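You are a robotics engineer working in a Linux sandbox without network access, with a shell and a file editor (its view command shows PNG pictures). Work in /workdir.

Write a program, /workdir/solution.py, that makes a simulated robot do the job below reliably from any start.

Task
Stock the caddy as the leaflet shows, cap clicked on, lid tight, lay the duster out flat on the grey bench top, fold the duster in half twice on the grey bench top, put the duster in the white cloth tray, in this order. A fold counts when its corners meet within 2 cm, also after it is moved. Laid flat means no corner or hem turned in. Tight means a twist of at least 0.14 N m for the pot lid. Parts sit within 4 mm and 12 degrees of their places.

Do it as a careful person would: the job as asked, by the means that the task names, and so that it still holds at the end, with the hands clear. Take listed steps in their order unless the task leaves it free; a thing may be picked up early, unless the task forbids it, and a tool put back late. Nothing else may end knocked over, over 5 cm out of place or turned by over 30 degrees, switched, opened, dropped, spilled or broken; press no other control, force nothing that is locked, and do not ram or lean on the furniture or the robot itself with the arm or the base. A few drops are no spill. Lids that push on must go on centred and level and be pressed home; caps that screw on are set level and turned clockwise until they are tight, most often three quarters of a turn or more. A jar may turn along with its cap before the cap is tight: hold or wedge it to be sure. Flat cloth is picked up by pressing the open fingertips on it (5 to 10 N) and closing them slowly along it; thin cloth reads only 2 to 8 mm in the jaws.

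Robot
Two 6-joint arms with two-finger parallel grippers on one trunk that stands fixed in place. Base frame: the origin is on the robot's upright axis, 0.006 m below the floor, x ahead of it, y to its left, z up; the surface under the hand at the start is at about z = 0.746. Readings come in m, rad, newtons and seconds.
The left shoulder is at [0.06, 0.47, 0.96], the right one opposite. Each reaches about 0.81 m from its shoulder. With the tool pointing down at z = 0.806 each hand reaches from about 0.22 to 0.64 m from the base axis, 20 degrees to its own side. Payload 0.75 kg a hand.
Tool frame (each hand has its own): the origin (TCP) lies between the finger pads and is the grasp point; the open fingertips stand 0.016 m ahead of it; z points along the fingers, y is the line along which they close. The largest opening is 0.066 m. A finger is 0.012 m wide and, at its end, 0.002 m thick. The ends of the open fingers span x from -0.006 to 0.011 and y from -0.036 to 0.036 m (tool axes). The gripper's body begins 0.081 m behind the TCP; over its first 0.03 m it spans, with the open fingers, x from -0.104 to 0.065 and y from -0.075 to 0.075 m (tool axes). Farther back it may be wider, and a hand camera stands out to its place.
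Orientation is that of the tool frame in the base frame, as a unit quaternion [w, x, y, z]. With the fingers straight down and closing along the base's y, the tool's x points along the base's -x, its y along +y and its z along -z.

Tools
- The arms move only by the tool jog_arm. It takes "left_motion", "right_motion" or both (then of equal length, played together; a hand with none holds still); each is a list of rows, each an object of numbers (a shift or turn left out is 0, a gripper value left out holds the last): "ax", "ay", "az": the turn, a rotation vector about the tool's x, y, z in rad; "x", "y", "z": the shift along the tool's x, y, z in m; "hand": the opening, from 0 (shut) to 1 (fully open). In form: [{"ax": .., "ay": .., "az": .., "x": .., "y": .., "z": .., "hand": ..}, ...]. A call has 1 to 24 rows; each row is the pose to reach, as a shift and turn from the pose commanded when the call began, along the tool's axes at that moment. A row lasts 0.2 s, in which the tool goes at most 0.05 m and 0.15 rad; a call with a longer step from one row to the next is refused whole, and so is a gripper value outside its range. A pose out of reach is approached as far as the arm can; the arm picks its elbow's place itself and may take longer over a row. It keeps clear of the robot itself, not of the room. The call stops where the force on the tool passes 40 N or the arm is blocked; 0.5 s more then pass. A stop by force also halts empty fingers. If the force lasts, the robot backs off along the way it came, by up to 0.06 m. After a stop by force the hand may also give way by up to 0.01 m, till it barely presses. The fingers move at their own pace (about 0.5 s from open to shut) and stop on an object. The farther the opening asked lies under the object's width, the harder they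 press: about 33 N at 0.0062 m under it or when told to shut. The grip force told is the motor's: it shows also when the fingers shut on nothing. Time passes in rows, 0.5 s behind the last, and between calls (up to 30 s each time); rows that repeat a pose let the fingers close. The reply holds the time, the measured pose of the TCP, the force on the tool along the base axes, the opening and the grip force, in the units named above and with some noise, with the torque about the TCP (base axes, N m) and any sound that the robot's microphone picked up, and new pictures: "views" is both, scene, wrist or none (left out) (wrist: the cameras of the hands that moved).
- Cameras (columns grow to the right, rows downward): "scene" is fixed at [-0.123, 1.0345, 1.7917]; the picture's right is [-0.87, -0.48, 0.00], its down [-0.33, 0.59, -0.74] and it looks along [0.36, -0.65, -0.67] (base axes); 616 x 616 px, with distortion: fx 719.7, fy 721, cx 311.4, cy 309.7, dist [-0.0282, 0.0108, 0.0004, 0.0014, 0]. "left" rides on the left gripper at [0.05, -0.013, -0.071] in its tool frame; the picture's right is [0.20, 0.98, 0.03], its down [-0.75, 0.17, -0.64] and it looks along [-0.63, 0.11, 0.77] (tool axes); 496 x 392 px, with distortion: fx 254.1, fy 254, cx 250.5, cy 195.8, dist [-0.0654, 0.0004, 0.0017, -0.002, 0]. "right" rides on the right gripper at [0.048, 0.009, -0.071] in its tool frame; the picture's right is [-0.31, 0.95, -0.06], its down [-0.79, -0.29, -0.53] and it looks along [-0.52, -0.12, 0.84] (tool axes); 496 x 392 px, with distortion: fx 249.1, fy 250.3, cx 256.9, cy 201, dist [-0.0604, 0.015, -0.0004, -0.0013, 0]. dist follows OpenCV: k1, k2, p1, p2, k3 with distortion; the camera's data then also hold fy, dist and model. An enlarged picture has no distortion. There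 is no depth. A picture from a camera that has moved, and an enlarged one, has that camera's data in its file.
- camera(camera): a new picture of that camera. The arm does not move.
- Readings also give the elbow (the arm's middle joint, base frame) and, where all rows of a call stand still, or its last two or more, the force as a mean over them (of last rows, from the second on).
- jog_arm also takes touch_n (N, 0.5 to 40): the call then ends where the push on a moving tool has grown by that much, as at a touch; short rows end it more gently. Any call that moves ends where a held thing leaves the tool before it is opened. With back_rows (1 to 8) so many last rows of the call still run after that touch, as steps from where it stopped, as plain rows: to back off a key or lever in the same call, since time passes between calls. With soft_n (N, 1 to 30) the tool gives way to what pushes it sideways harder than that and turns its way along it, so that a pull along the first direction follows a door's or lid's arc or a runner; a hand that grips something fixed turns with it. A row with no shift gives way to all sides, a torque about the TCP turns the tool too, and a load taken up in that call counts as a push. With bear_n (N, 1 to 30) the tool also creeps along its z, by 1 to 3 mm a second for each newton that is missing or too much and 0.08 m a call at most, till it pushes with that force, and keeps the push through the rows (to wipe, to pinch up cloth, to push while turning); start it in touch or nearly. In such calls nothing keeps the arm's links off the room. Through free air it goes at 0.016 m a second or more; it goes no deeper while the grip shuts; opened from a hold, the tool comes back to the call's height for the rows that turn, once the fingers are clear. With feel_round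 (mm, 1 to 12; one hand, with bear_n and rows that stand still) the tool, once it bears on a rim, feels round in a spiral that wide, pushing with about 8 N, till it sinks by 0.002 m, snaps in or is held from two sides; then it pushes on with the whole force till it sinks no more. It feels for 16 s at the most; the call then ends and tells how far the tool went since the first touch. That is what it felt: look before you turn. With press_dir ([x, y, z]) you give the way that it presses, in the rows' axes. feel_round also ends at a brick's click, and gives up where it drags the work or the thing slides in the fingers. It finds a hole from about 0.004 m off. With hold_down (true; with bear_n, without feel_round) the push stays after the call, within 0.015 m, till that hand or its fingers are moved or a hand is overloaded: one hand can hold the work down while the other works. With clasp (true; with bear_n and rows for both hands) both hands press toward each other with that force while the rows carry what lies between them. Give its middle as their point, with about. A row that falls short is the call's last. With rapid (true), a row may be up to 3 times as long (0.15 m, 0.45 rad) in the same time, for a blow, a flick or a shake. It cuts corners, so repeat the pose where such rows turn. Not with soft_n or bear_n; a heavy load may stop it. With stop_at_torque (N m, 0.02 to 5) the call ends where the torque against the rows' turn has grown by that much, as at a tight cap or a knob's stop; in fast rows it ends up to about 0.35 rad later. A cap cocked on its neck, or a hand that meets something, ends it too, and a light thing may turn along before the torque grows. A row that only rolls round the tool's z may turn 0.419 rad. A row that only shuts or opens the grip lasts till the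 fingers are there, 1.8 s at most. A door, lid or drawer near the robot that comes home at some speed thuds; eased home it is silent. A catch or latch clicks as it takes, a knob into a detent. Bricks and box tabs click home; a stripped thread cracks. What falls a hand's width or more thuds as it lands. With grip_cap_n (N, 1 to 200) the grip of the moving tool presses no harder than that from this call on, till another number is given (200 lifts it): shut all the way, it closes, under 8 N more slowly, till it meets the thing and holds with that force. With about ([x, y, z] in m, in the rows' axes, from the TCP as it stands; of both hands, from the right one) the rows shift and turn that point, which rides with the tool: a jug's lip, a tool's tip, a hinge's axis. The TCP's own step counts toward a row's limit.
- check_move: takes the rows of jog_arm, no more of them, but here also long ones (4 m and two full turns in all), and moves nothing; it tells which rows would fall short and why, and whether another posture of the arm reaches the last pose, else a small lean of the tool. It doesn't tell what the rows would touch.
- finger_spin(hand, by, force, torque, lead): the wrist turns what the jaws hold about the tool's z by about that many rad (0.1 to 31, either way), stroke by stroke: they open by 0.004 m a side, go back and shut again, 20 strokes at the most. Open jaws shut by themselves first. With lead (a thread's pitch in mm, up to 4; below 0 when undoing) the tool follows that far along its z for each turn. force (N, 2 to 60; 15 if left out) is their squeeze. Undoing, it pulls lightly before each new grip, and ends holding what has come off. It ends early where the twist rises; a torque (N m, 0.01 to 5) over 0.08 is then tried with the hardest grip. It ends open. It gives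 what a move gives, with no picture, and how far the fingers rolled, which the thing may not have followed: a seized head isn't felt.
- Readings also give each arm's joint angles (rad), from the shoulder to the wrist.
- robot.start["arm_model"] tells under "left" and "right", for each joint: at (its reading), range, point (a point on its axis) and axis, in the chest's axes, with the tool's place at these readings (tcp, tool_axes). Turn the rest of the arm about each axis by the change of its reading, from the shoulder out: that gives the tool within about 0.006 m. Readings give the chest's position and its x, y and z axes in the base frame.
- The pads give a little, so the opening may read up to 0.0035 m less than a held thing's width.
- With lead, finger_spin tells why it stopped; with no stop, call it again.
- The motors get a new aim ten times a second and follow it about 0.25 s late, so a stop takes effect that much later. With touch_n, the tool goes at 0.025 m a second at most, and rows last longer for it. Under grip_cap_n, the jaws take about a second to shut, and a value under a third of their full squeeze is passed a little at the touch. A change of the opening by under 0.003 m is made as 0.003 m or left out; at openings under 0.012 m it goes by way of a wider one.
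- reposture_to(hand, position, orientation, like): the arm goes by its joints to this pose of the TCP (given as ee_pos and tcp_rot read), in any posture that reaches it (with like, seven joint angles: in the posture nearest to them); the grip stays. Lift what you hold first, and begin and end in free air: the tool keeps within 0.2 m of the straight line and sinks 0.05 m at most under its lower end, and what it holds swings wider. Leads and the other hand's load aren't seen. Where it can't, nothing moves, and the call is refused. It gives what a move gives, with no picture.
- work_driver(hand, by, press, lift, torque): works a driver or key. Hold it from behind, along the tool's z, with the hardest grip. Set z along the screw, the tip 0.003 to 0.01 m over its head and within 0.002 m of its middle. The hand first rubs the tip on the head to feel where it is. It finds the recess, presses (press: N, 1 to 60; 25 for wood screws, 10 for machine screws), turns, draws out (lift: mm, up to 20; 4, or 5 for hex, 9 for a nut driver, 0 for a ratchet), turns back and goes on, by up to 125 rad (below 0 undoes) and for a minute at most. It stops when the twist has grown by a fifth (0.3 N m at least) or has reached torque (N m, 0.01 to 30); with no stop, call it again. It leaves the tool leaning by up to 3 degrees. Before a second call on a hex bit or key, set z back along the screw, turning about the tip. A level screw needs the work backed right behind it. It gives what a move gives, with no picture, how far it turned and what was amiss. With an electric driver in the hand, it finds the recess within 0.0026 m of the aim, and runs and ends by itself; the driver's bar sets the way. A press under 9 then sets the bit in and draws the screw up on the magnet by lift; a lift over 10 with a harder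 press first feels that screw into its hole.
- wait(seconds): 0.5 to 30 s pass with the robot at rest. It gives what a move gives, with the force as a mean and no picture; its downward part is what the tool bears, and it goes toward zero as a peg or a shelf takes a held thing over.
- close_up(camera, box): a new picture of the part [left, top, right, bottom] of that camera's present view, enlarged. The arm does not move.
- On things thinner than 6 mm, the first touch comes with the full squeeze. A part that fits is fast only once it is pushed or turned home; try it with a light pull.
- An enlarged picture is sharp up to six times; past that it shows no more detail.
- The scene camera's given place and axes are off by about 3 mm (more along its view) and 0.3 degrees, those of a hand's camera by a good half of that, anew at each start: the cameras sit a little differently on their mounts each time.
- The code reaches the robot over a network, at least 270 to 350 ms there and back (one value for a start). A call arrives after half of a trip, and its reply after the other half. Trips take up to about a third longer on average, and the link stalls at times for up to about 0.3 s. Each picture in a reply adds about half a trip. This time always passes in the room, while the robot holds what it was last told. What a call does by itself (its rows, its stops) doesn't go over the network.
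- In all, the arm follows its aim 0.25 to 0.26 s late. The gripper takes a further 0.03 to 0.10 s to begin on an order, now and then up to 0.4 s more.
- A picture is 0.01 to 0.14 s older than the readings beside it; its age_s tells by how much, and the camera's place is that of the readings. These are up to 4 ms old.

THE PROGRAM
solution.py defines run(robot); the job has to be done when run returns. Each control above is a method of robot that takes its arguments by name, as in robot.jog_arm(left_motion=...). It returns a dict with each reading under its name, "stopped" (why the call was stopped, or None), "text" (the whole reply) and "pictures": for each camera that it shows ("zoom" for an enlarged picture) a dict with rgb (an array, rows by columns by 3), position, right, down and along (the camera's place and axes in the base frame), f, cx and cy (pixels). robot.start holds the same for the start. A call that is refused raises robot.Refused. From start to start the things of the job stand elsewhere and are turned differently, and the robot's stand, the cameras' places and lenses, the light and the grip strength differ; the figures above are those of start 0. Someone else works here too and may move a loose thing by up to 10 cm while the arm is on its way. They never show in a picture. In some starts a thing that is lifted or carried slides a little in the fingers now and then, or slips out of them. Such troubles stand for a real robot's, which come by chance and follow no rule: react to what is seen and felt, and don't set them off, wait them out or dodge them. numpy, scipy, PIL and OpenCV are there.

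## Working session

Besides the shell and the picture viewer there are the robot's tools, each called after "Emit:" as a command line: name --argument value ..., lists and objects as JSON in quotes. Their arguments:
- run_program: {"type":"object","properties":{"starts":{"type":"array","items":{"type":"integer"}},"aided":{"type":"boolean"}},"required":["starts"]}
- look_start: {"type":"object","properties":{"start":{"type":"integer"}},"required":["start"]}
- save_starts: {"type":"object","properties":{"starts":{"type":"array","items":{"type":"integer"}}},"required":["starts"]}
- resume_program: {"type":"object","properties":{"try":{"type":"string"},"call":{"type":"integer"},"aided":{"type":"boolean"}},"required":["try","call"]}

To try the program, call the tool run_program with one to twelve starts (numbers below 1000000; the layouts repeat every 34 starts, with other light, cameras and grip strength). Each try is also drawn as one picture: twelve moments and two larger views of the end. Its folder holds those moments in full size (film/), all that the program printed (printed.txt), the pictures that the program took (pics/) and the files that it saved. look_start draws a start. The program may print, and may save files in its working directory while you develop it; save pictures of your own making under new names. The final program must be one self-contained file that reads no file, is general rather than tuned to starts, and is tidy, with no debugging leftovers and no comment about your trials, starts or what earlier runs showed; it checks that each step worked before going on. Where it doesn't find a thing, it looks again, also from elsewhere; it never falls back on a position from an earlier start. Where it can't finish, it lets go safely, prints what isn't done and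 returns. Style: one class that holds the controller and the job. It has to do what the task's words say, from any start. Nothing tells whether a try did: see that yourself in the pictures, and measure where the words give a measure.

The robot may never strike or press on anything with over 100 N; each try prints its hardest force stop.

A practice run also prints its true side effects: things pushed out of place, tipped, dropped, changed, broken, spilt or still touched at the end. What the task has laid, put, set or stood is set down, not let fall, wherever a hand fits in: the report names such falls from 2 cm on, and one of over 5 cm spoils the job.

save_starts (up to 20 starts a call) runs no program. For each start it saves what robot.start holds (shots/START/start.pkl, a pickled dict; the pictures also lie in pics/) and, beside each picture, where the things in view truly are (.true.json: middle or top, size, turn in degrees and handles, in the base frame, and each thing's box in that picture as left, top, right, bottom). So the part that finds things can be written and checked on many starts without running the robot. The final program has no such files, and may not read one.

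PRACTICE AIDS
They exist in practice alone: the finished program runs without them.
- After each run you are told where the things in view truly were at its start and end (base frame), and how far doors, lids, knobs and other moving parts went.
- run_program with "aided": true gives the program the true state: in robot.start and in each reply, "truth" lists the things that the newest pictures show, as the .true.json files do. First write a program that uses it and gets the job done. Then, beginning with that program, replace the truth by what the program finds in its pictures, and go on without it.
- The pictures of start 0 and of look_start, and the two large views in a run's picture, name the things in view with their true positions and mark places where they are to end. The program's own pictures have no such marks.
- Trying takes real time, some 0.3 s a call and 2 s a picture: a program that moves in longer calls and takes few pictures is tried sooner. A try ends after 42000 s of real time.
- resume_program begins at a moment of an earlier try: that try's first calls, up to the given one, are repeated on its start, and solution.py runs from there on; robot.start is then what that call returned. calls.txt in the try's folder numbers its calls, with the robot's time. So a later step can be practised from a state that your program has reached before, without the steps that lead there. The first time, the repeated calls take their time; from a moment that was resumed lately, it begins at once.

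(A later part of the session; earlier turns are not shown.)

```bash
cd /workdir; cat tmp/cl.py; cat tmp/n.sh; tmp/n.sh '093_start*' 'FAILED|LAY|SMOOTH|PULL|SWIVEL|MARK (site|stocked|end|folded)' | cut -c1-110
```

```text
"""cl.py COLS W RUNGLOB... : the cloth charts of some runs, one run per row"""
from dev.util import *
import os
cols,w=int(sys.argv[1]),int(sys.argv[2]);ims=[]
for g in sys.argv[3:]:
  for r in sorted(glob.glob('runs/'+g)):
    L=[cv2.resize(cv2.imread(f),(w,w),interpolation=cv2.INTER_AREA) for f in sorted(glob.glob(r+'/fit_*_cloth.jpg'),key=lambda f:int(f.split('fit_')[1].split('_')[0]))[:int(os.environ.get('N',99))]]
    while len(L)%cols:L.append(np.zeros((w,w,3),np.uint8))
    ims+=L
mont(ims,'tmp/o.png',cols)
#!/bin/bash
# usage: n.sh RUNGLOB 'regex' [width]
for d in /workdir/runs/$1; do echo "== $(basename $d)"; grep -E "$2" $d/notes.txt | sed -e "s/('vs truth', /(/" -e 's/  */ /g' | cut -c1-${3:-170}; done
== 093_start10
[388 723.0] MARK stocked real 825 cpu 39
[407 752.3] MARK site real 863 cpu 43
[410 760.9] PULL right [ 0.42 -0.08] [-0.1 0.22]
[419 780.5] PULL right [ 0.37 -0.03] [-0.05 -0.12]
[428 798.9] PULL right [ 0.27 -0.08] [ 0.06 -0.08]
[452 843.0] LAY 0.354 False
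[475 891.2] LAY 0.354 False
[498 937.1] LAY 0.354 False
[521 982.9] LAY 0.354 False
[543 1027.1] LAY 0.354 False
[566 1072.8] LAY 0.354 False
[588 1116.9] LAY 0.354 False
[610 1160.8] LAY 0.354 False
[628 1197.6] FAILED fold_duster () stopped in row 4 (left hand): the held thing left the tool; the commanded p
[637 1211.2] PULL right [ 0.39 -0.19] [0. 0.06]
[640 1215.5] FAILED fold_duster () the duster is not where it was
[648 1223.6] FAILED fold_duster () the duster is not where it was
[652 1229.1] FAILED fold_duster () stopped in row 2 (left hand): the force on the tool passed its limit at 40 
[671 1257.9] LAY 0.354 False
[689 1295.4] FAILED fold_duster () stopped in row 9 (right hand): the held thing left the tool; the commanded 
[711 1333.2] LAY 0.354 True
[721 1358.5] SMOOTH left [0.31 0.1 ] [0.22 0.17] [0.44 0. ]
[751 1416.3] LAY 0.272 False
[759 1437.5] SMOOTH left [ 0.38 -0. ] [0.3 0.01] [ 0.55 -0.04]
[790 1491.7] LAY 0.272 True
== 093_start12
[108 172.3] FAILED stock ('pot',) the pot is not where it was
[369 687.3] MARK stocked real 759 cpu 38
[388 718.8] MARK site real 799 cpu 42
[391 726.1] PULL left [ 0.42 -0. ] [-0.09 0.17]
[400 745.0] PULL right [ 0.34 -0.01] [-0.01 -0.1 ]
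[418 779.0] FAILED fold_duster () stopped in row 4 (left hand): the held thing left the tool; the commanded po
[440 820.8] LAY 0.354 False
[449 844.7] SMOOTH right [ 0.55 -0.06] [ 0.61 -0.12] [0.4 0.06]
[486 910.5] LAY 0.272 False
[494 932.2] SMOOTH left [0.33 0.12] [0.28 0.2 ] [ 0.44 -0.02]
[531 999.8] LAY 0.354 False
[540 1023.9] SMOOTH right [ 0.56 -0.05] [ 0.63 -0.1 ] [0.4 0.06]
[566 1071.7] LAY 0.272 False
[574 1093.1] SMOOTH left [0.33 0.13] [0.28 0.2 ] [ 0.44 -0.03]
[611 1159.9] LAY 0.354 False
[620 1184.4] SMOOTH right [ 0.56 -0.05] [ 0.63 -0.09] [0.4 0.05]
[641 1222.6] FAILED fold_duster () stopped in row 4 (left hand): the held thing left the tool; the commanded p
[666 1268.5] LAY 0.354 False
[675 1289.9] SMOOTH right [ 0.3 -0.09] [ 0.24 -0.16] [0.4 0.06]
[701 1339.5] LAY 0.354 False
[722 1382.7] LAY 0.354 False
[750 1438.2] LAY 0.354 False
== 093_start13
[268 486.6] FAILED stock ('brush',) the brush can't be taken this way
[379 706.8] MARK stocked real 801 cpu 39
[398 737.2] MARK site real 842 cpu 43
[401 745.0] PULL left [0.45 0.03] [-0.13 0.22]
[410 764.4] PULL right [0.35 0.03] [-0.06 -0.06]
[438 814.8] LAY 0.272 False
[446 833.8] SMOOTH right [0.36 0.1 ] [0.27 0.1 ] [0.52 0.09]
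[473 884.2] LAY 0.354 False
[482 908.7] SMOOTH left [0.31 0.19] [0.25 0.25] [0.45 0.05]
[494 932.2] SMOOTH right [0.31 0.02] [ 0.24 -0.03] [0.45 0.14]
[522 987.0] LAY 0.272 False
[530 1008.5] SMOOTH right [0.36 0.09] [0.27 0.09] [0.53 0.09]
[557 1057.6] LAY 0.272 True
[567 1081.7] SMOOTH right [0.48 0.01] [ 0.52 -0.06] [0.39 0.18]
[579 1104.5] SMOOTH right [0.37 0.13] [0.29 0.14] [0.55 0.12]
[604 1152.0] LAY 0.354 False
[613 1176.4] SMOOTH right [0.36 0.09] [0.24 0.1 ] [0.51 0.08]
[660 1260.1] SWIVEL 1.0 0.11
[713 1374.3] MARK folded real 2705 cpu 69
[750 1446.9] MARK end real 2854 cpu 73
== 093_start14
[373 699.2] FAILED stock ('stone',) the stone can't be taken this way
[409 767.2] MARK stocked real 849 cpu 35
[428 793.5] MARK site real 886 cpu 39
[431 801.2] PULL left [ 0.41 -0.08] [-0.09 0.19]
[456 849.0] LAY 0.354 False
[490 917.4] LAY 0.354 False
[513 968.0] LAY 0.272 False
[521 989.5] PULL right [ 0.32 -0.18] [-0.01 0.06]
[530 1006.4] PULL right [ 0.32 -0.18] [-0.01 0.06]
[553 1049.0] LAY 0.354 False
[577 1100.7] LAY 0.354 True
[587 1127.4] SMOOTH right [ 0.34 -0.15] [ 0.28 -0.21] [ 0.47 -0.01]
[599 1150.5] SMOOTH left [0.33 0.01] [0.26 0.07] [ 0.47 -0.11]
[611 1174.1] PULL right [ 0.27 -0.18] [-0.01 0.07]
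[635 1218.1] LAY 0.272 False
[643 1239.5] SMOOTH right [ 0.39 -0.02] [ 0.31 -0.03] [0.57 0. ]
[669 1287.8] LAY 0.272 True
[679 1312.3] SMOOTH left [0.51 0.13] [0.56 0.2 ] [ 0.4 -0.03]
[691 1335.7] SMOOTH right [ 0.55 -0.09] [ 0.6 -0.15] [0.41 0.05]
[703 1358.6] SMOOTH right [ 0.38 -0.1 ] [ 0.33 -0.18] [0.48 0.05]
[715 1381.7] SMOOTH right [ 0.41 -0.01] [ 0.31 -0.01] [ 0.57 -0.01]
[742 1432.8] LAY 0.354 False
[751 1457.3] SMOOTH right [ 0.39 -0.03] [ 0.28 -0.03] [ 0.56 -0.03]
[763 1481.6] SMOOTH right [ 0.58 -0.11] [ 0.64 -0.14] [ 0.41 -0. ]
[790 1533.1] LAY 0.272 False
== 093_start2
[388 753.1] MARK stocked real 837 cpu 37
[407 781.2] MARK site real 876 cpu 41
[410 789.1] PULL right [ 0.39 -0.07] [-0.08 0.13]
[419 808.4] PULL right [ 0.34 -0.13] [-0.03 -0.09]
[447 859.4] LAY 0.272 True
[457 884.4] FAILED fold_duster () the duster is out of reach
[482 926.6] LAY 0.272 False
[490 945.4] SMOOTH left [ 0.36 -0.08] [ 0.28 -0.1 ] [ 0.54 -0.05]
[516 993.1] LAY 0.272 True
[526 1017.7] SMOOTH left [0.49 0.01] [0.54 0.08] [ 0.39 -0.15]
[538 1040.1] SMOOTH left [ 0.34 -0.01] [0.27 0.06] [ 0.46 -0.13]
[550 1063.8] SMOOTH left [ 0.38 -0.09] [ 0.28 -0.11] [ 0.51 -0.07]
[577 1112.4] LAY 0.272 False
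[585 1131.2] SMOOTH left [0.29 0.03] [0.24 0.11] [ 0.4 -0.12]
[597 1155.3] PULL right [ 0.25 -0.22] [-0.01 0.07]
[606 1172.1] PULL right [ 0.24 -0.16] [-0.01 0.07]
[638 1230.8] LAY 0.354 False
[647 1255.0] SMOOTH right [ 0.31 -0.16] [ 0.26 -0.21] [ 0.46 -0.02]
[659 1278.0] PULL left [0.26 0.03] [-0.01 -0.07]
[668 1295.5] PULL right [ 0.24 -0.2 ] [-0.01 0.06]
[686 1328.5] FAILED fold_duster () stopped in row 4 (left hand): the held thing left the tool; the commanded p
[707 1367.7] LAY 0.354 False
[716 1390.2] SMOOTH right [ 0.32 -0.16] [ 0.26 -0.22] [ 0.46 -0.03]
[728 1413.8] PULL left [0.26 0.03] [-0.01 -0.07]
[737 1431.3] PULL right [ 0.25 -0.04] [-0.01 -0.07]
[767 1490.0] LAY 0.272 False
[775 1511.5] PULL left [0.26 0.07] [-0.01 -0.06]
[784 1528.2] PULL left [0.26 0.05] [-0.01 -0.06]
[793 1544.5] PULL left [0.24 0.01] [0.07 0.07]
[802 1562.7] PULL left [0.3 0.08] [0.01 0.02]
[823 1601.6] LAY 0.354 False
== 093_start26
[22 4.0] FAILED prepare () the caddy was not found
[46 21.6] FAILED prepare () the caddy was not found
[70 38.8] FAILED prepare () the caddy was not found
== 093_start28
[275 531.4] FAILED stock ('brush',) the brush can't be taken this way
[380 745.7] MARK stocked real 813 cpu 37
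[399 773.5] MARK site real 849 cpu 42
[402 781.4] PULL right [ 0.44 -0.09] [-0.12 0.21]
[411 802.0] PULL right [ 0.32 -0. ] [ 0.01 -0.16]
[448 872.8] LAY 0.272 False
[471 920.1] LAY 0.354 False
[494 969.7] LAY 0.354 False
[516 1016.3] LAY 0.354 False
[539 1063.7] LAY 0.354 False
[562 1110.7] LAY 0.354 False
[585 1158.0] LAY 0.354 False
[608 1205.5] LAY 0.354 False
[631 1252.4] LAY 0.354 False
[654 1299.9] LAY 0.354 False
[677 1347.1] LAY 0.354 False
[700 1394.3] LAY 0.354 False
[723 1441.3] LAY 0.354 False
== 093_start30
[109 186.8] FAILED stock ('pot',) the pot is not where it was
[391 774.9] MARK stocked real 830 cpu 40
[410 802.9] MARK site real 867 cpu 43
[413 811.0] PULL right [ 0.5 -0.12] [-0.14 0.23]
[436 858.4] LAY 0.354 False
[445 883.3] SMOOTH right [ 0.32 -0.12] [ 0.26 -0.16] [ 0.49 -0.01]
[457 906.6] SMOOTH right [ 0.55 -0.17] [ 0.6 -0.22] [ 0.4 -0.03]
[469 929.4] SMOOTH left [ 0.4 -0.06] [ 0.28 -0.05] [ 0.55 -0.07]
[481 953.1] PULL left [0.31 0.09] [-0.01 -0.06]
[490 970.6] PULL left [0.31 0.08] [-0.01 -0.06]
[514 1015.3] LAY 0.272 False
[522 1036.6] SMOOTH left [ 0.41 -0.05] [ 0.32 -0.03] [ 0.58 -0.07]
[548 1084.5] LAY 0.272 True
[558 1108.3] SMOOTH right [ 0.41 -0.02] [ 0.3 -0.03] [ 0.57 -0. ]
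[570 1131.9] SMOOTH left [0.35 0.09] [0.3 0.16] [ 0.46 -0.06]
[597 1182.2] LAY 0.354 False
[606 1206.5] SMOOTH left [ 0.41 -0.04] [ 0.29 -0.03] [ 0.57 -0.05]
[618 1230.4] SMOOTH left [0.58 0.05] [0.64 0.09] [ 0.42 -0.06]
[645 1281.1] LAY 0.272 False
[653 1303.1] SMOOTH left [ 0.42 -0.04] [ 0.32 -0.04] [ 0.58 -0.04]
[688 1367.5] LAY 0.272 True
[698 1392.0] SMOOTH right [ 0.55 -0.16] [ 0.63 -0.23] [ 0.43 -0.04]
[710 1415.4] SMOOTH right [ 0.41 -0.19] [ 0.36 -0.27] [ 0.51 -0.04]
[722 1438.8] SMOOTH left [ 0.43 -0.09] [ 0.34 -0.09] [ 0.59 -0.1 ]
[734 1462.1] SMOOTH left [0.54 0.02] [0.58 0.1 ] [ 0.43 -0.14]
[746 1485.3] PULL left [0.34 0.06] [-0.01 -0.07]
[771 1530.9] LAY 0.272 False
[779 1550.5] SMOOTH left [ 0.41 -0.03] [ 0.32 -0.03] [ 0.57 -0.03]
[791 1574.1] SMOOTH right [ 0.37 -0.14] [ 0.32 -0.21] [0.47 0.02]
[816 1621.9] LAY 0.354 False
== 093_start32
[145 268.4] FAILED stock ('cap',) the cap is not where it was
[368 684.3] FAILED stock ('brush',) the brush can't be taken this way
[476 919.2] MARK stocked real 995 cpu 35
[495 948.7] MARK site real 1033 cpu 40
[498 956.4] PULL right [ 0.49 -0.12] [-0.16 0.17]
[507 976.6] PULL right [ 0.36 -0.13] [-0.03 -0.11]
[535 1027.0] LAY 0.272 False
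[543 1045.9] PULL right [ 0.29 -0.25] [-0.01 0.06]
[552 1062.0] PULL right [ 0.28 -0.23] [-0.01 0.06]
[561 1077.8] PULL right [ 0.27 -0.2 ] [ 0.06 -0.06]
[584 1120.1] LAY 0.272 False
[592 1138.8] PULL right [ 0.3 -0.26] [-0.01 0.06]
[601 1154.7] PULL right [ 0.29 -0.23] [-0.01 0.07]
[610 1170.6] PULL right [ 0.28 -0.2 ] [ 0.04 -0.06]
[619 1187.7] SMOOTH left [0.32 0.02] [0.26 0.08] [ 0.44 -0.12]
[647 1239.5] LAY 0.272 False
[655 1258.3] SMOOTH left [ 0.33 -0.01] [0.26 0.07] [ 0.45 -0.13]
[667 1281.9] PULL right [ 0.29 -0.25] [-0.01 0.06]
[676 1298.0] PULL right [ 0.28 -0.23] [-0.01 0.07]
[704 1348.1] LAY 0.354 False
[713 1372.2] SMOOTH right [ 0.33 -0.16] [ 0.26 -0.23] [ 0.47 -0.05]
[725 1395.4] PULL left [0.26 0.02] [-0.01 -0.07]
[734 1413.0] PULL right [ 0.26 -0.23] [-0.01 0.06]
[743 1429.2] PULL left [ 0.25 -0.03] [0.08 0.1 ]
[752 1447.9] PULL right [ 0.24 -0.15] [ 0.08 -0.13]
[761 1466.8] PULL left [ 0.25 -0.07] [0.07 0.16]
[770 1486.5] SMOOTH left [0.35 0.06] [0.3 0.13] [ 0.46 -0.1 ]
[782 1509.0] SMOOTH right [ 0.31 -0.1 ] [ 0.22 -0.14] [ 0.47 -0.02]
[819 1577.1] LAY 0.354 False
[828 1601.0] PULL left [0.29 0.08] [-0.01 -0.07]
[837 1617.6] PULL left [0.28 0.06] [-0.01 -0.07]
[863 1662.5] LAY 0.272 False
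== 093_start33
[439 869.4] MARK stocked real 932 cpu 45
[458 900.4] MARK site real 974 cpu 49
[461 908.1] PULL right [ 0.4 -0.15] [-0.09 0.19]
[470 928.7] PULL right [ 0.36 -0.12] [ 0.01 -0.11]
[479 948.0] PULL right [ 0.31 -0.19] [ 0.07 -0.07]
[488 966.9] PULL left [ 0.28 -0.05] [0.03 0.13]
[515 1019.1] FAILED fold_duster () the duster slipped out of the fingers
[538 1061.8] LAY 0.354 False
[561 1112.3] LAY 0.354 False
[584 1159.7] LAY 0.354 False
[606 1205.5] LAY 0.354 False
[629 1252.5] LAY 0.354 False
[651 1298.3] LAY 0.354 False
[669 1339.8] FAILED fold_duster () stopped in row 14 (right hand): the held thing left the tool; the commanded
[680 1357.1] PULL right [ 0.39 -0.08] [-0.02 -0.16]
[689 1375.7] PULL right [ 0.31 -0.16] [-0. 0.2]
[698 1396.7] PULL right [ 0.29 -0.11] [ 0.08 -0.15]
[707 1416.6] PULL right [ 0.31 -0.14] [-0. 0.22]
[716 1436.8] PULL right [ 0.31 -0.12] [ 0.06 -0.16]
[725 1455.4] PULL left [ 0.32 -0.09] [-0.02 0.17]
[734 1474.4] PULL right [ 0.29 -0.13] [ 0.08 -0.15]
[743 1492.5] PULL left [ 0.33 -0.08] [-0.02 0.16]
[770 1543.4] LAY 0.272 False
[778 1563.0] PULL left [0.29 0.02] [-0.01 -0.07]
[787 1580.8] PULL right [ 0.29 -0.21] [-0.01 0.06]
[796 1597.2] PULL right [ 0.28 -0.16] [ 0.09 -0.1 ]
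[805 1616.5] PULL left [ 0.28 -0.03] [0.02 0.1 ]
[814 1636.1] SMOOTH right [ 0.3 -0.12] [ 0.22 -0.15] [ 0.48 -0.06]
[826 1661.5] PULL right [ 0.26 -0.15] [ 0.12 -0.13]
== 093_start5
[451 849.3] FAILED stock ('stone',) the stone can't be taken this way
[487 916.5] MARK stocked real 1020 cpu 37
[506 945.1] MARK site real 1061 cpu 41
[509 953.8] PULL right [ 0.38 -0.17] [-0.03 0.29]
[519 975.9] PULL right [ 0.37 -0.07] [-0.01 -0.1 ]
[556 1044.6] LAY 0.272 False
[564 1063.8] PULL left [0.34 0.13] [-0. -0.06]
[573 1080.5] PULL left [0.32 0.09] [-0.01 -0.06]
[596 1122.8] LAY 0.354 True
[606 1149.0] SMOOTH left [0.34 0.05] [0.29 0.12] [ 0.45 -0.11]
[618 1172.6] SMOOTH left [ 0.37 -0.05] [ 0.28 -0.05] [ 0.53 -0.05]
[630 1195.8] PULL right [ 0.28 -0.21] [-0.01 0.07]
[639 1212.4] SMOOTH right [ 0.32 -0.13] [ 0.26 -0.21] [0.44 0.01]
[651 1236.4] PULL right [ 0.24 -0.21] [-0.01 0.07]
[678 1287.9] LAY 0.354 False
[687 1312.4] SMOOTH left [ 0.4 -0.03] [ 0.29 -0.02] [ 0.57 -0.03]
[719 1373.1] LAY 0.272 False
[727 1395.0] SMOOTH left [ 0.4 -0.02] [ 0.3 -0.02] [ 0.56 -0.03]
[753 1443.7] LAY 0.272 True
[763 1467.8] SMOOTH right [ 0.41 -0.02] [ 0.32 -0.02] [ 0.58 -0.01]
[775 1491.5] PULL right [ 0.34 -0.18] [-0.01 0.06]
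[784 1508.6] SMOOTH left [0.54 0.1 ] [0.59 0.17] [ 0.42 -0.05]
[805 1548.7] FAILED fold_duster () stopped in row 9 (right hand): the held thing left the tool; the commanded 
[816 1561.5] PULL right [ 0.45 -0.04] [-0.09 -0.12]
[819 1567.1] FAILED fold_duster () the duster is not where it was
[823 1572.7] FAILED fold_duster () stopped in row 1 (left hand): the arm was blocked (hand on the other arm); 
[829 1579.8] PULL right [ 0.41 -0.09] [-0.01 0.06]
[838 1596.8] PULL right [ 0.4 -0.07] [-0.01 0.06]
[866 1645.5] LAY 0.272 False
[874 1664.9] PULL right [ 0.33 -0.2 ] [-0.01 0.06]
[897 1706.8] LAY 0.272 False
== 093_start6
[87 148.6] FAILED stock ('oil',) the oil can't be taken this way
[328 634.2] FAILED stock ('rod',) the rod can't be taken this way
[335 648.2] FAILED stock ('rod',) something is in the hand's way
[342 660.5] FAILED stock ('rod',) something is in the hand's way
[424 825.1] MARK stocked real 894 cpu 45
[427 828.8] MARK site real 900 cpu 48
[430 835.1] PULL right [ 0.46 -0.09] [-0.12 0.18]
[439 855.1] PULL right [ 0.37 -0.09] [-0.03 -0.11]
[466 904.7] LAY 0.272 True
[476 929.3] SMOOTH right [ 0.55 -0.14] [ 0.6 -0.2] [0.42 0.01]
[488 952.3] SMOOTH left [0.55 0.08] [0.6 0.14] [ 0.43 -0.08]
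[500 974.6] PULL left [0.35 0.13] [-0.01 -0.06]
[509 991.0] SMOOTH left [0.37 0.06] [0.3 0.12] [ 0.51 -0.07]
[521 1013.8] SMOOTH right [ 0.41 -0.02] [ 0.32 -0.03] [ 0.58 -0.01]
[552 1072.1] LAY 0.354 False
[561 1096.4] SMOOTH left [ 0.38 -0.06] [ 0.29 -0.05] [ 0.56 -0.07]
[573 1119.3] PULL right [ 0.29 -0.17] [-0.01 0.07]
[606 1179.2] LAY 0.272 False
[614 1200.6] SMOOTH right [ 0.38 -0.04] [ 0.29 -0.05] [ 0.55 -0.02]
[641 1249.1] LAY 0.272 True
[651 1273.0] SMOOTH left [0.53 0.09] [0.59 0.16] [ 0.4 -0.04]
[663 1296.6] SMOOTH right [ 0.54 -0.12] [ 0.58 -0.18] [0.43 0.05]
[689 1343.4] LAY 0.354 False
[698 1367.9] SMOOTH left [ 0.38 -0.06] [ 0.27 -0.05] [ 0.55 -0.07]
[710 1391.2] PULL left [0.29 0.07] [-0.01 -0.06]
[719 1408.0] PULL left [0.28 0.05] [-0.01 -0.07]
[728 1425.0] PULL left [0.27 0.03] [0.07 0.08]
[756 1478.8] LAY 0.272 False
[778 1527.2] LAY 0.354 False
[787 1551.7] SMOOTH left [ 0.38 -0.05] [ 0.28 -0.05] [ 0.56 -0.05]
[799 1574.5] SMOOTH right [ 0.57 -0.14] [ 0.64 -0.18] [ 0.41 -0.03]
[811 1597.2] PULL left [0.29 0.05] [-0.01 -0.07]
[820 1614.2] PULL left [0.28 0.03] [-0.01 -0.07]
[842 1654.5] LAY 0.354 True
```

```bash
cd /workdir && N=18 python tmp/cl.py 6 320 093_start13 093_start30
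```

```text
(no output)
```

View /workdir/tmp/o.png

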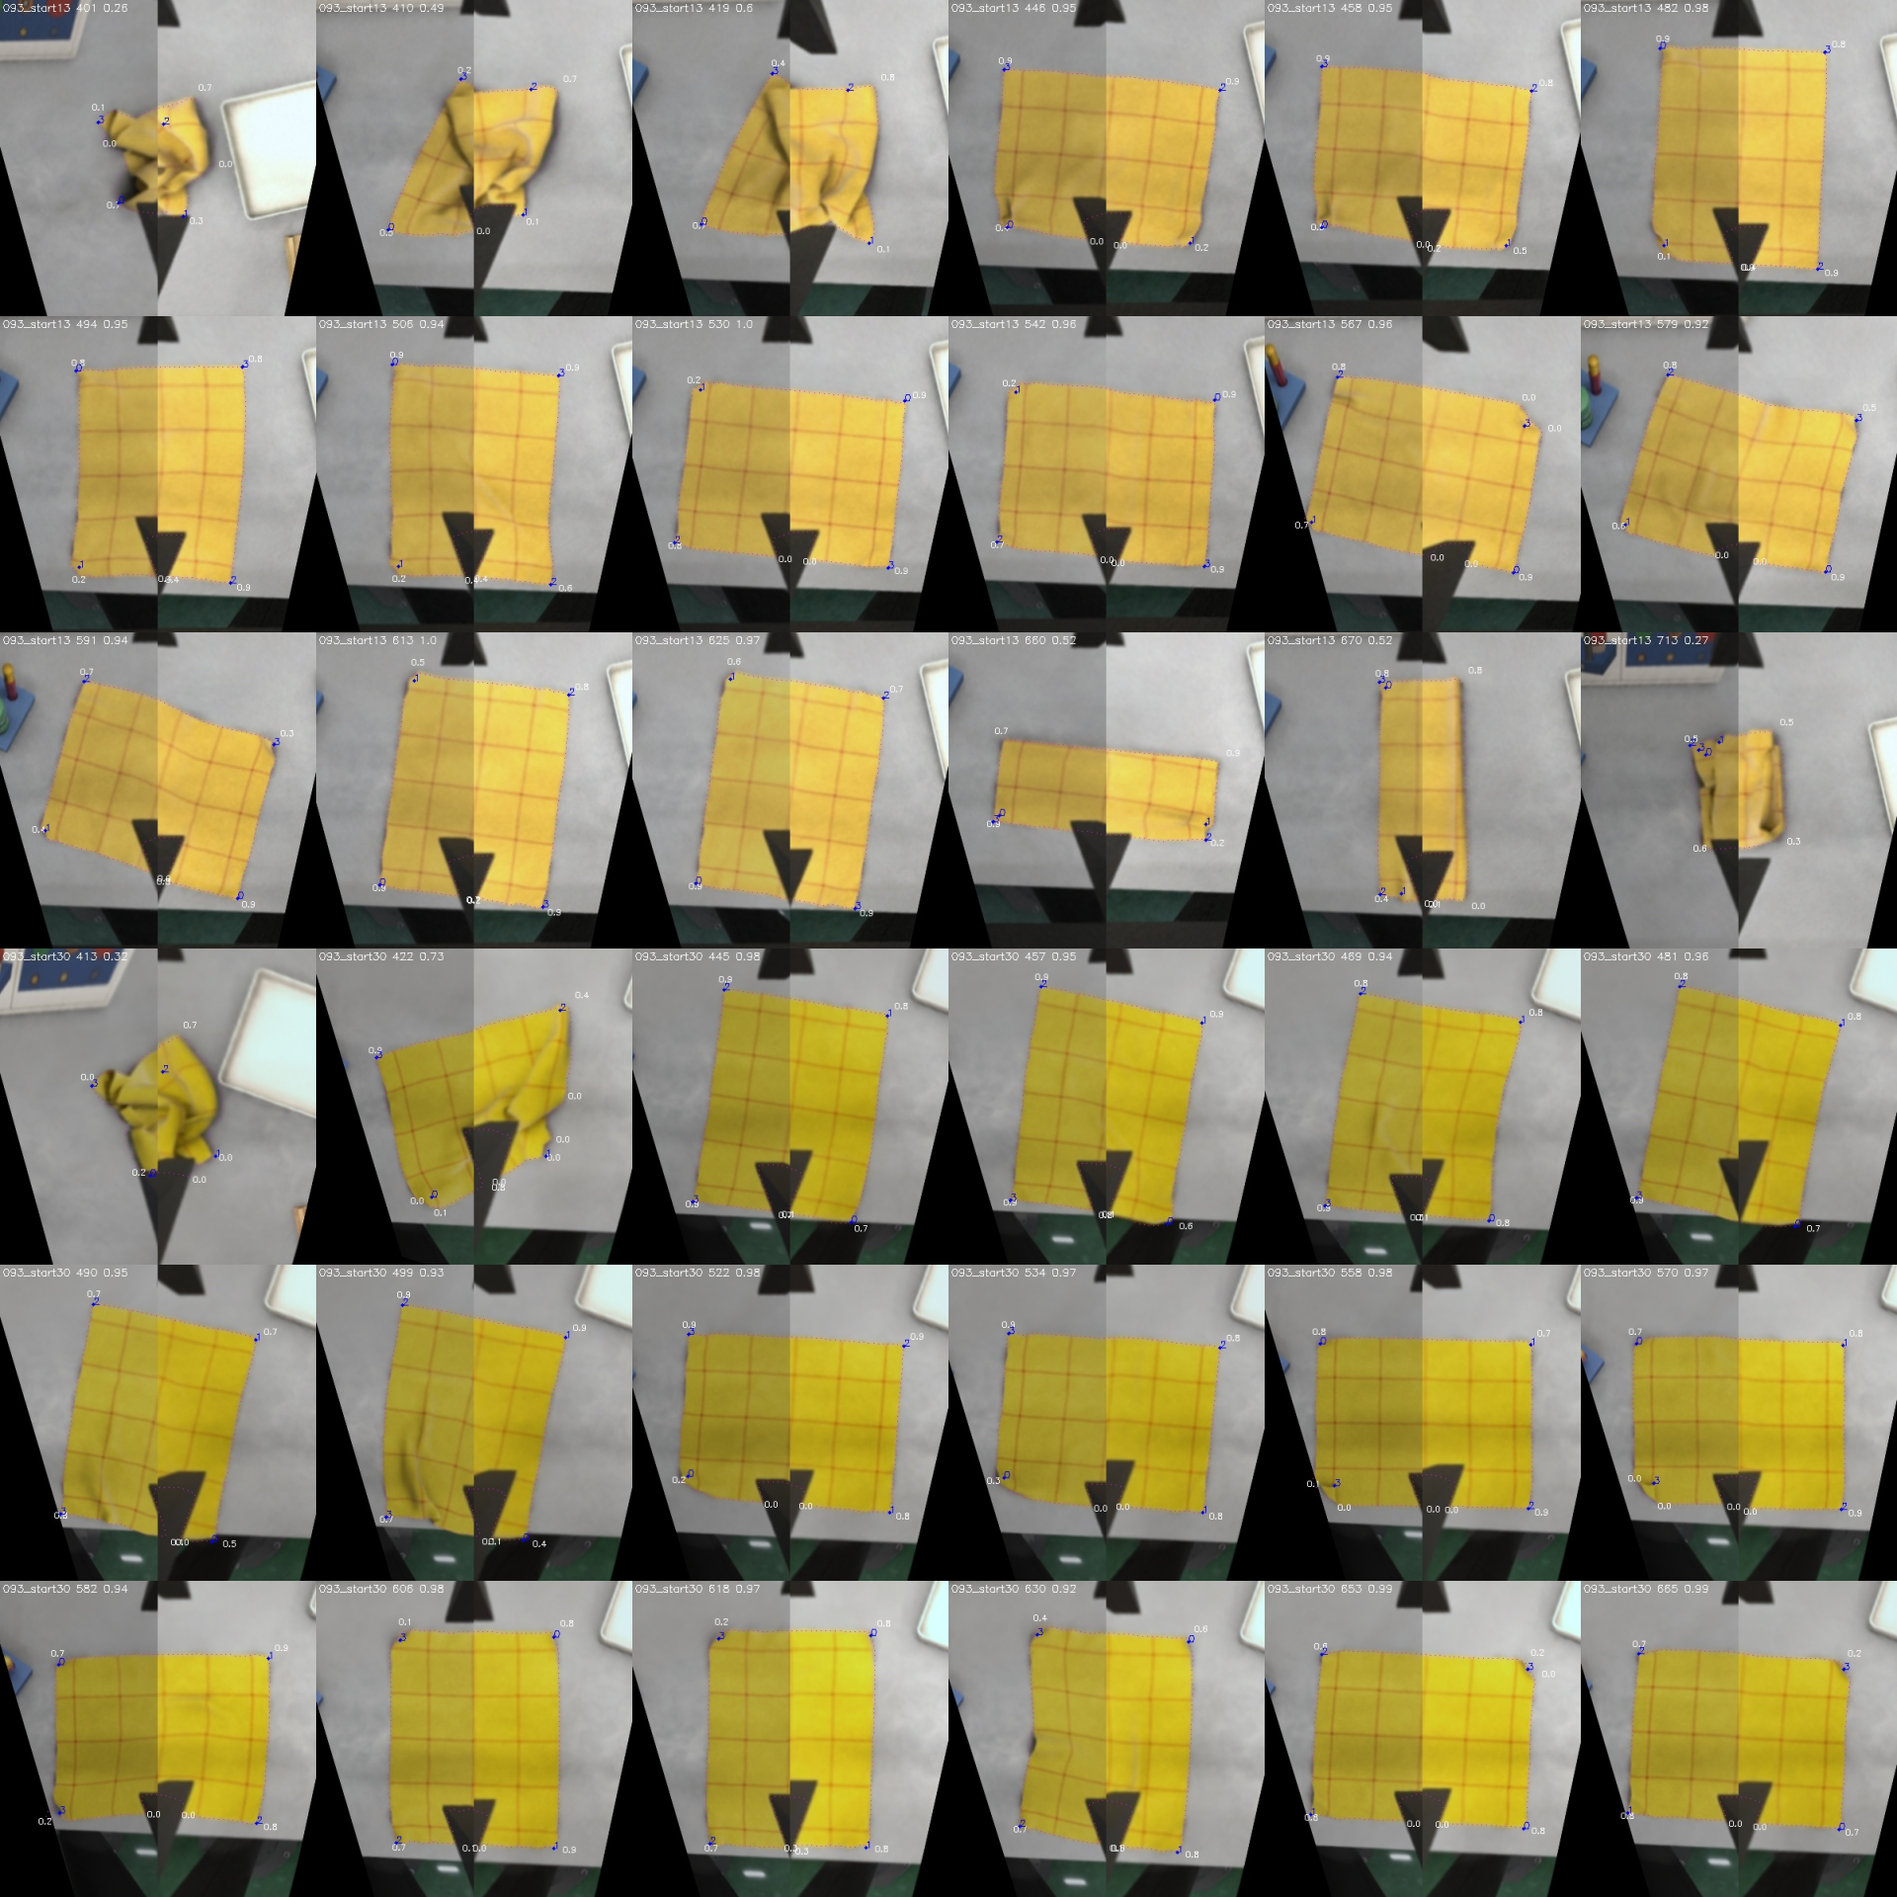

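```bash
cd /workdir && N=8 python tmp/cl.py 8 250 093_start10 093_start12 093_start14 093_start2 093_start28 093_start32 093_start33 093_start5 093_start6; python dev/show.py outlook hover look rim_of rim_box rim_corners
```

```text
    def outlook(self, hand, target, distance, yaw=0.0):
        """A posture from which a hand's camera sees a place as nearly from above as the arm allows, or None."""
        way = bearing(target - SHOULDER[hand])
        for lean in np.arange(0, 1.3, 0.1):
            q = self.posture(hand, self.viewing_pose(hand, target, pointing_down(way + yaw, lean, way),
                                                     distance * (1 + 0.4 * lean)))
            if joint_room(q) > 0.05 and self.clearance(hand, q) > 0.03:
                return q
        return None
    def hover(self, hand, target, distance, yaw=0.0):
        q = self.outlook(hand, target, distance, yaw)
        if q is not None:
            self.travel(hand, q, OPENING)
        return q is not None
    def look(self, camera, points=None, margin=6):
        """A new view of a camera: all of it, or enlarged on some points."""
        if points is None:
            picture = self.call("camera", camera=camera)["pictures"][camera]
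        else:
            size = np.array(self.wide[camera]["rgb"].shape[1::-1])
            pixels = np.clip(self.wide_pixels(camera, points), 0, size)
            half = np.clip(np.ptp(pixels, axis=0) / 2 + margin, size / 12, size / 2 - 1)
            middle = np.clip((pixels.min(0) + pixels.max(0)) / 2, half, size - 1 - half)
            box = [int(value) for value in np.r_[middle - half, middle + half]]
            picture = self.call("close_up", camera=camera, box=box)["pictures"]["zoom"]
        grey = self.grey[camera, points is not None]
        if camera == "scene":
            return make_view(picture, self.scene_frame, grey)
        tool = camera_pose(picture) @ inverse(self.told_mount[camera])
        self.q[camera] = self.sharpen(camera, self.q[camera], tool)
        return make_view(picture, self.camera_frame(camera), grey)
def rim_of(share, grid):
    """The rim of the largest patch in a map of a level grid, if it is large enough for the duster."""
    mask = (cv2.GaussianBlur(share, (0, 0), 1) > 0.5).astype(np.uint8)
    mask = cv2.morphologyEx(cv2.morphologyEx(mask, cv2.MORPH_CLOSE, np.ones((5, 5))), cv2.MORPH_OPEN, np.ones((3, 3)))
    contour = max(cv2.findContours(mask, cv2.RETR_EXTERNAL, cv2.CHAIN_APPROX_NONE)[0], key=cv2.contourArea, default=None)
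    if contour is None or cv2.contourArea(contour) < 3000:
        return None
    return even_ring(ndimage.gaussian_filter1d(grid[contour[:, 0, 1], contour[:, 0, 0]], 1, axis=0, mode="wrap"))
def rim_box(rim):
    """The four-sided figure whose sides run along most of a rim, anticlockwise, a long side first."""
    box = np.c_[cv2.boxPoints(cv2.minAreaRect(rim[:, :2].astype(np.float32))), np.full(4, rim[0, 2])]
    box = box[::1 if ring_area(box) > 0 else -1]
    nearest = segment_gap(rim[:, None], box, np.roll(box, -1, 0)).argmin(1)
    lines = []
    for side in range(4):
        points = np.vstack([rim[nearest == side], box[side], box[(side + 1) % 4]])
        dx, dy, x, y = cv2.fitLine(1000 * points[:, :2].astype(np.float32), cv2.DIST_HUBER, 0, 0.01, 0.001).ravel()
        lines.append([dy, -dx, (dx * y - dy * x) / 1000])
    meets = np.cross(np.roll(lines, 1, 0), lines)
    box[:, :2] = meets[:, :2] / meets[:, 2:]
    return np.roll(box, int(length(box[1] - box[0]) < length(box[2] - box[1])), 0)
def rim_corners(rim):
    """The corners of a cloth's rim: tip, the ways of the rim before and after it, how square it is."""
    def spot(offset):
        return np.roll(rim, -offset, 0)

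    def opening(before, after):
        return np.arctan2(np.cross(after, before)[:, 2], (after * before).sum(1)) % (2 * np.pi)

    sharp = opening(spot(-9) - rim, spot(9) - rim) + opening(spot(-20) - rim, spot(20) - rim)
    before, after = unit(spot(-32) - spot(-4)), unit(spot(32) - spot(4))
    crooked = np.max([length(np.cross(spot(way * offset) - spot(way * 4), side))
                      for way, side in ((-1, before), (1, after)) for offset in range(0, 32, 4)], 0)
    square = np.exp(-((opening(before, after) - np.pi / 2) / 0.35) ** 2 - (crooked / 0.007) ** 2)
    tips = np.flatnonzero((sharp == ndimage.minimum_filter1d(sharp, 25, mode="wrap")) & (sharp < 5.2))
    return [(rim[i], before[i], after[i], square[i]) for i in tips]
```

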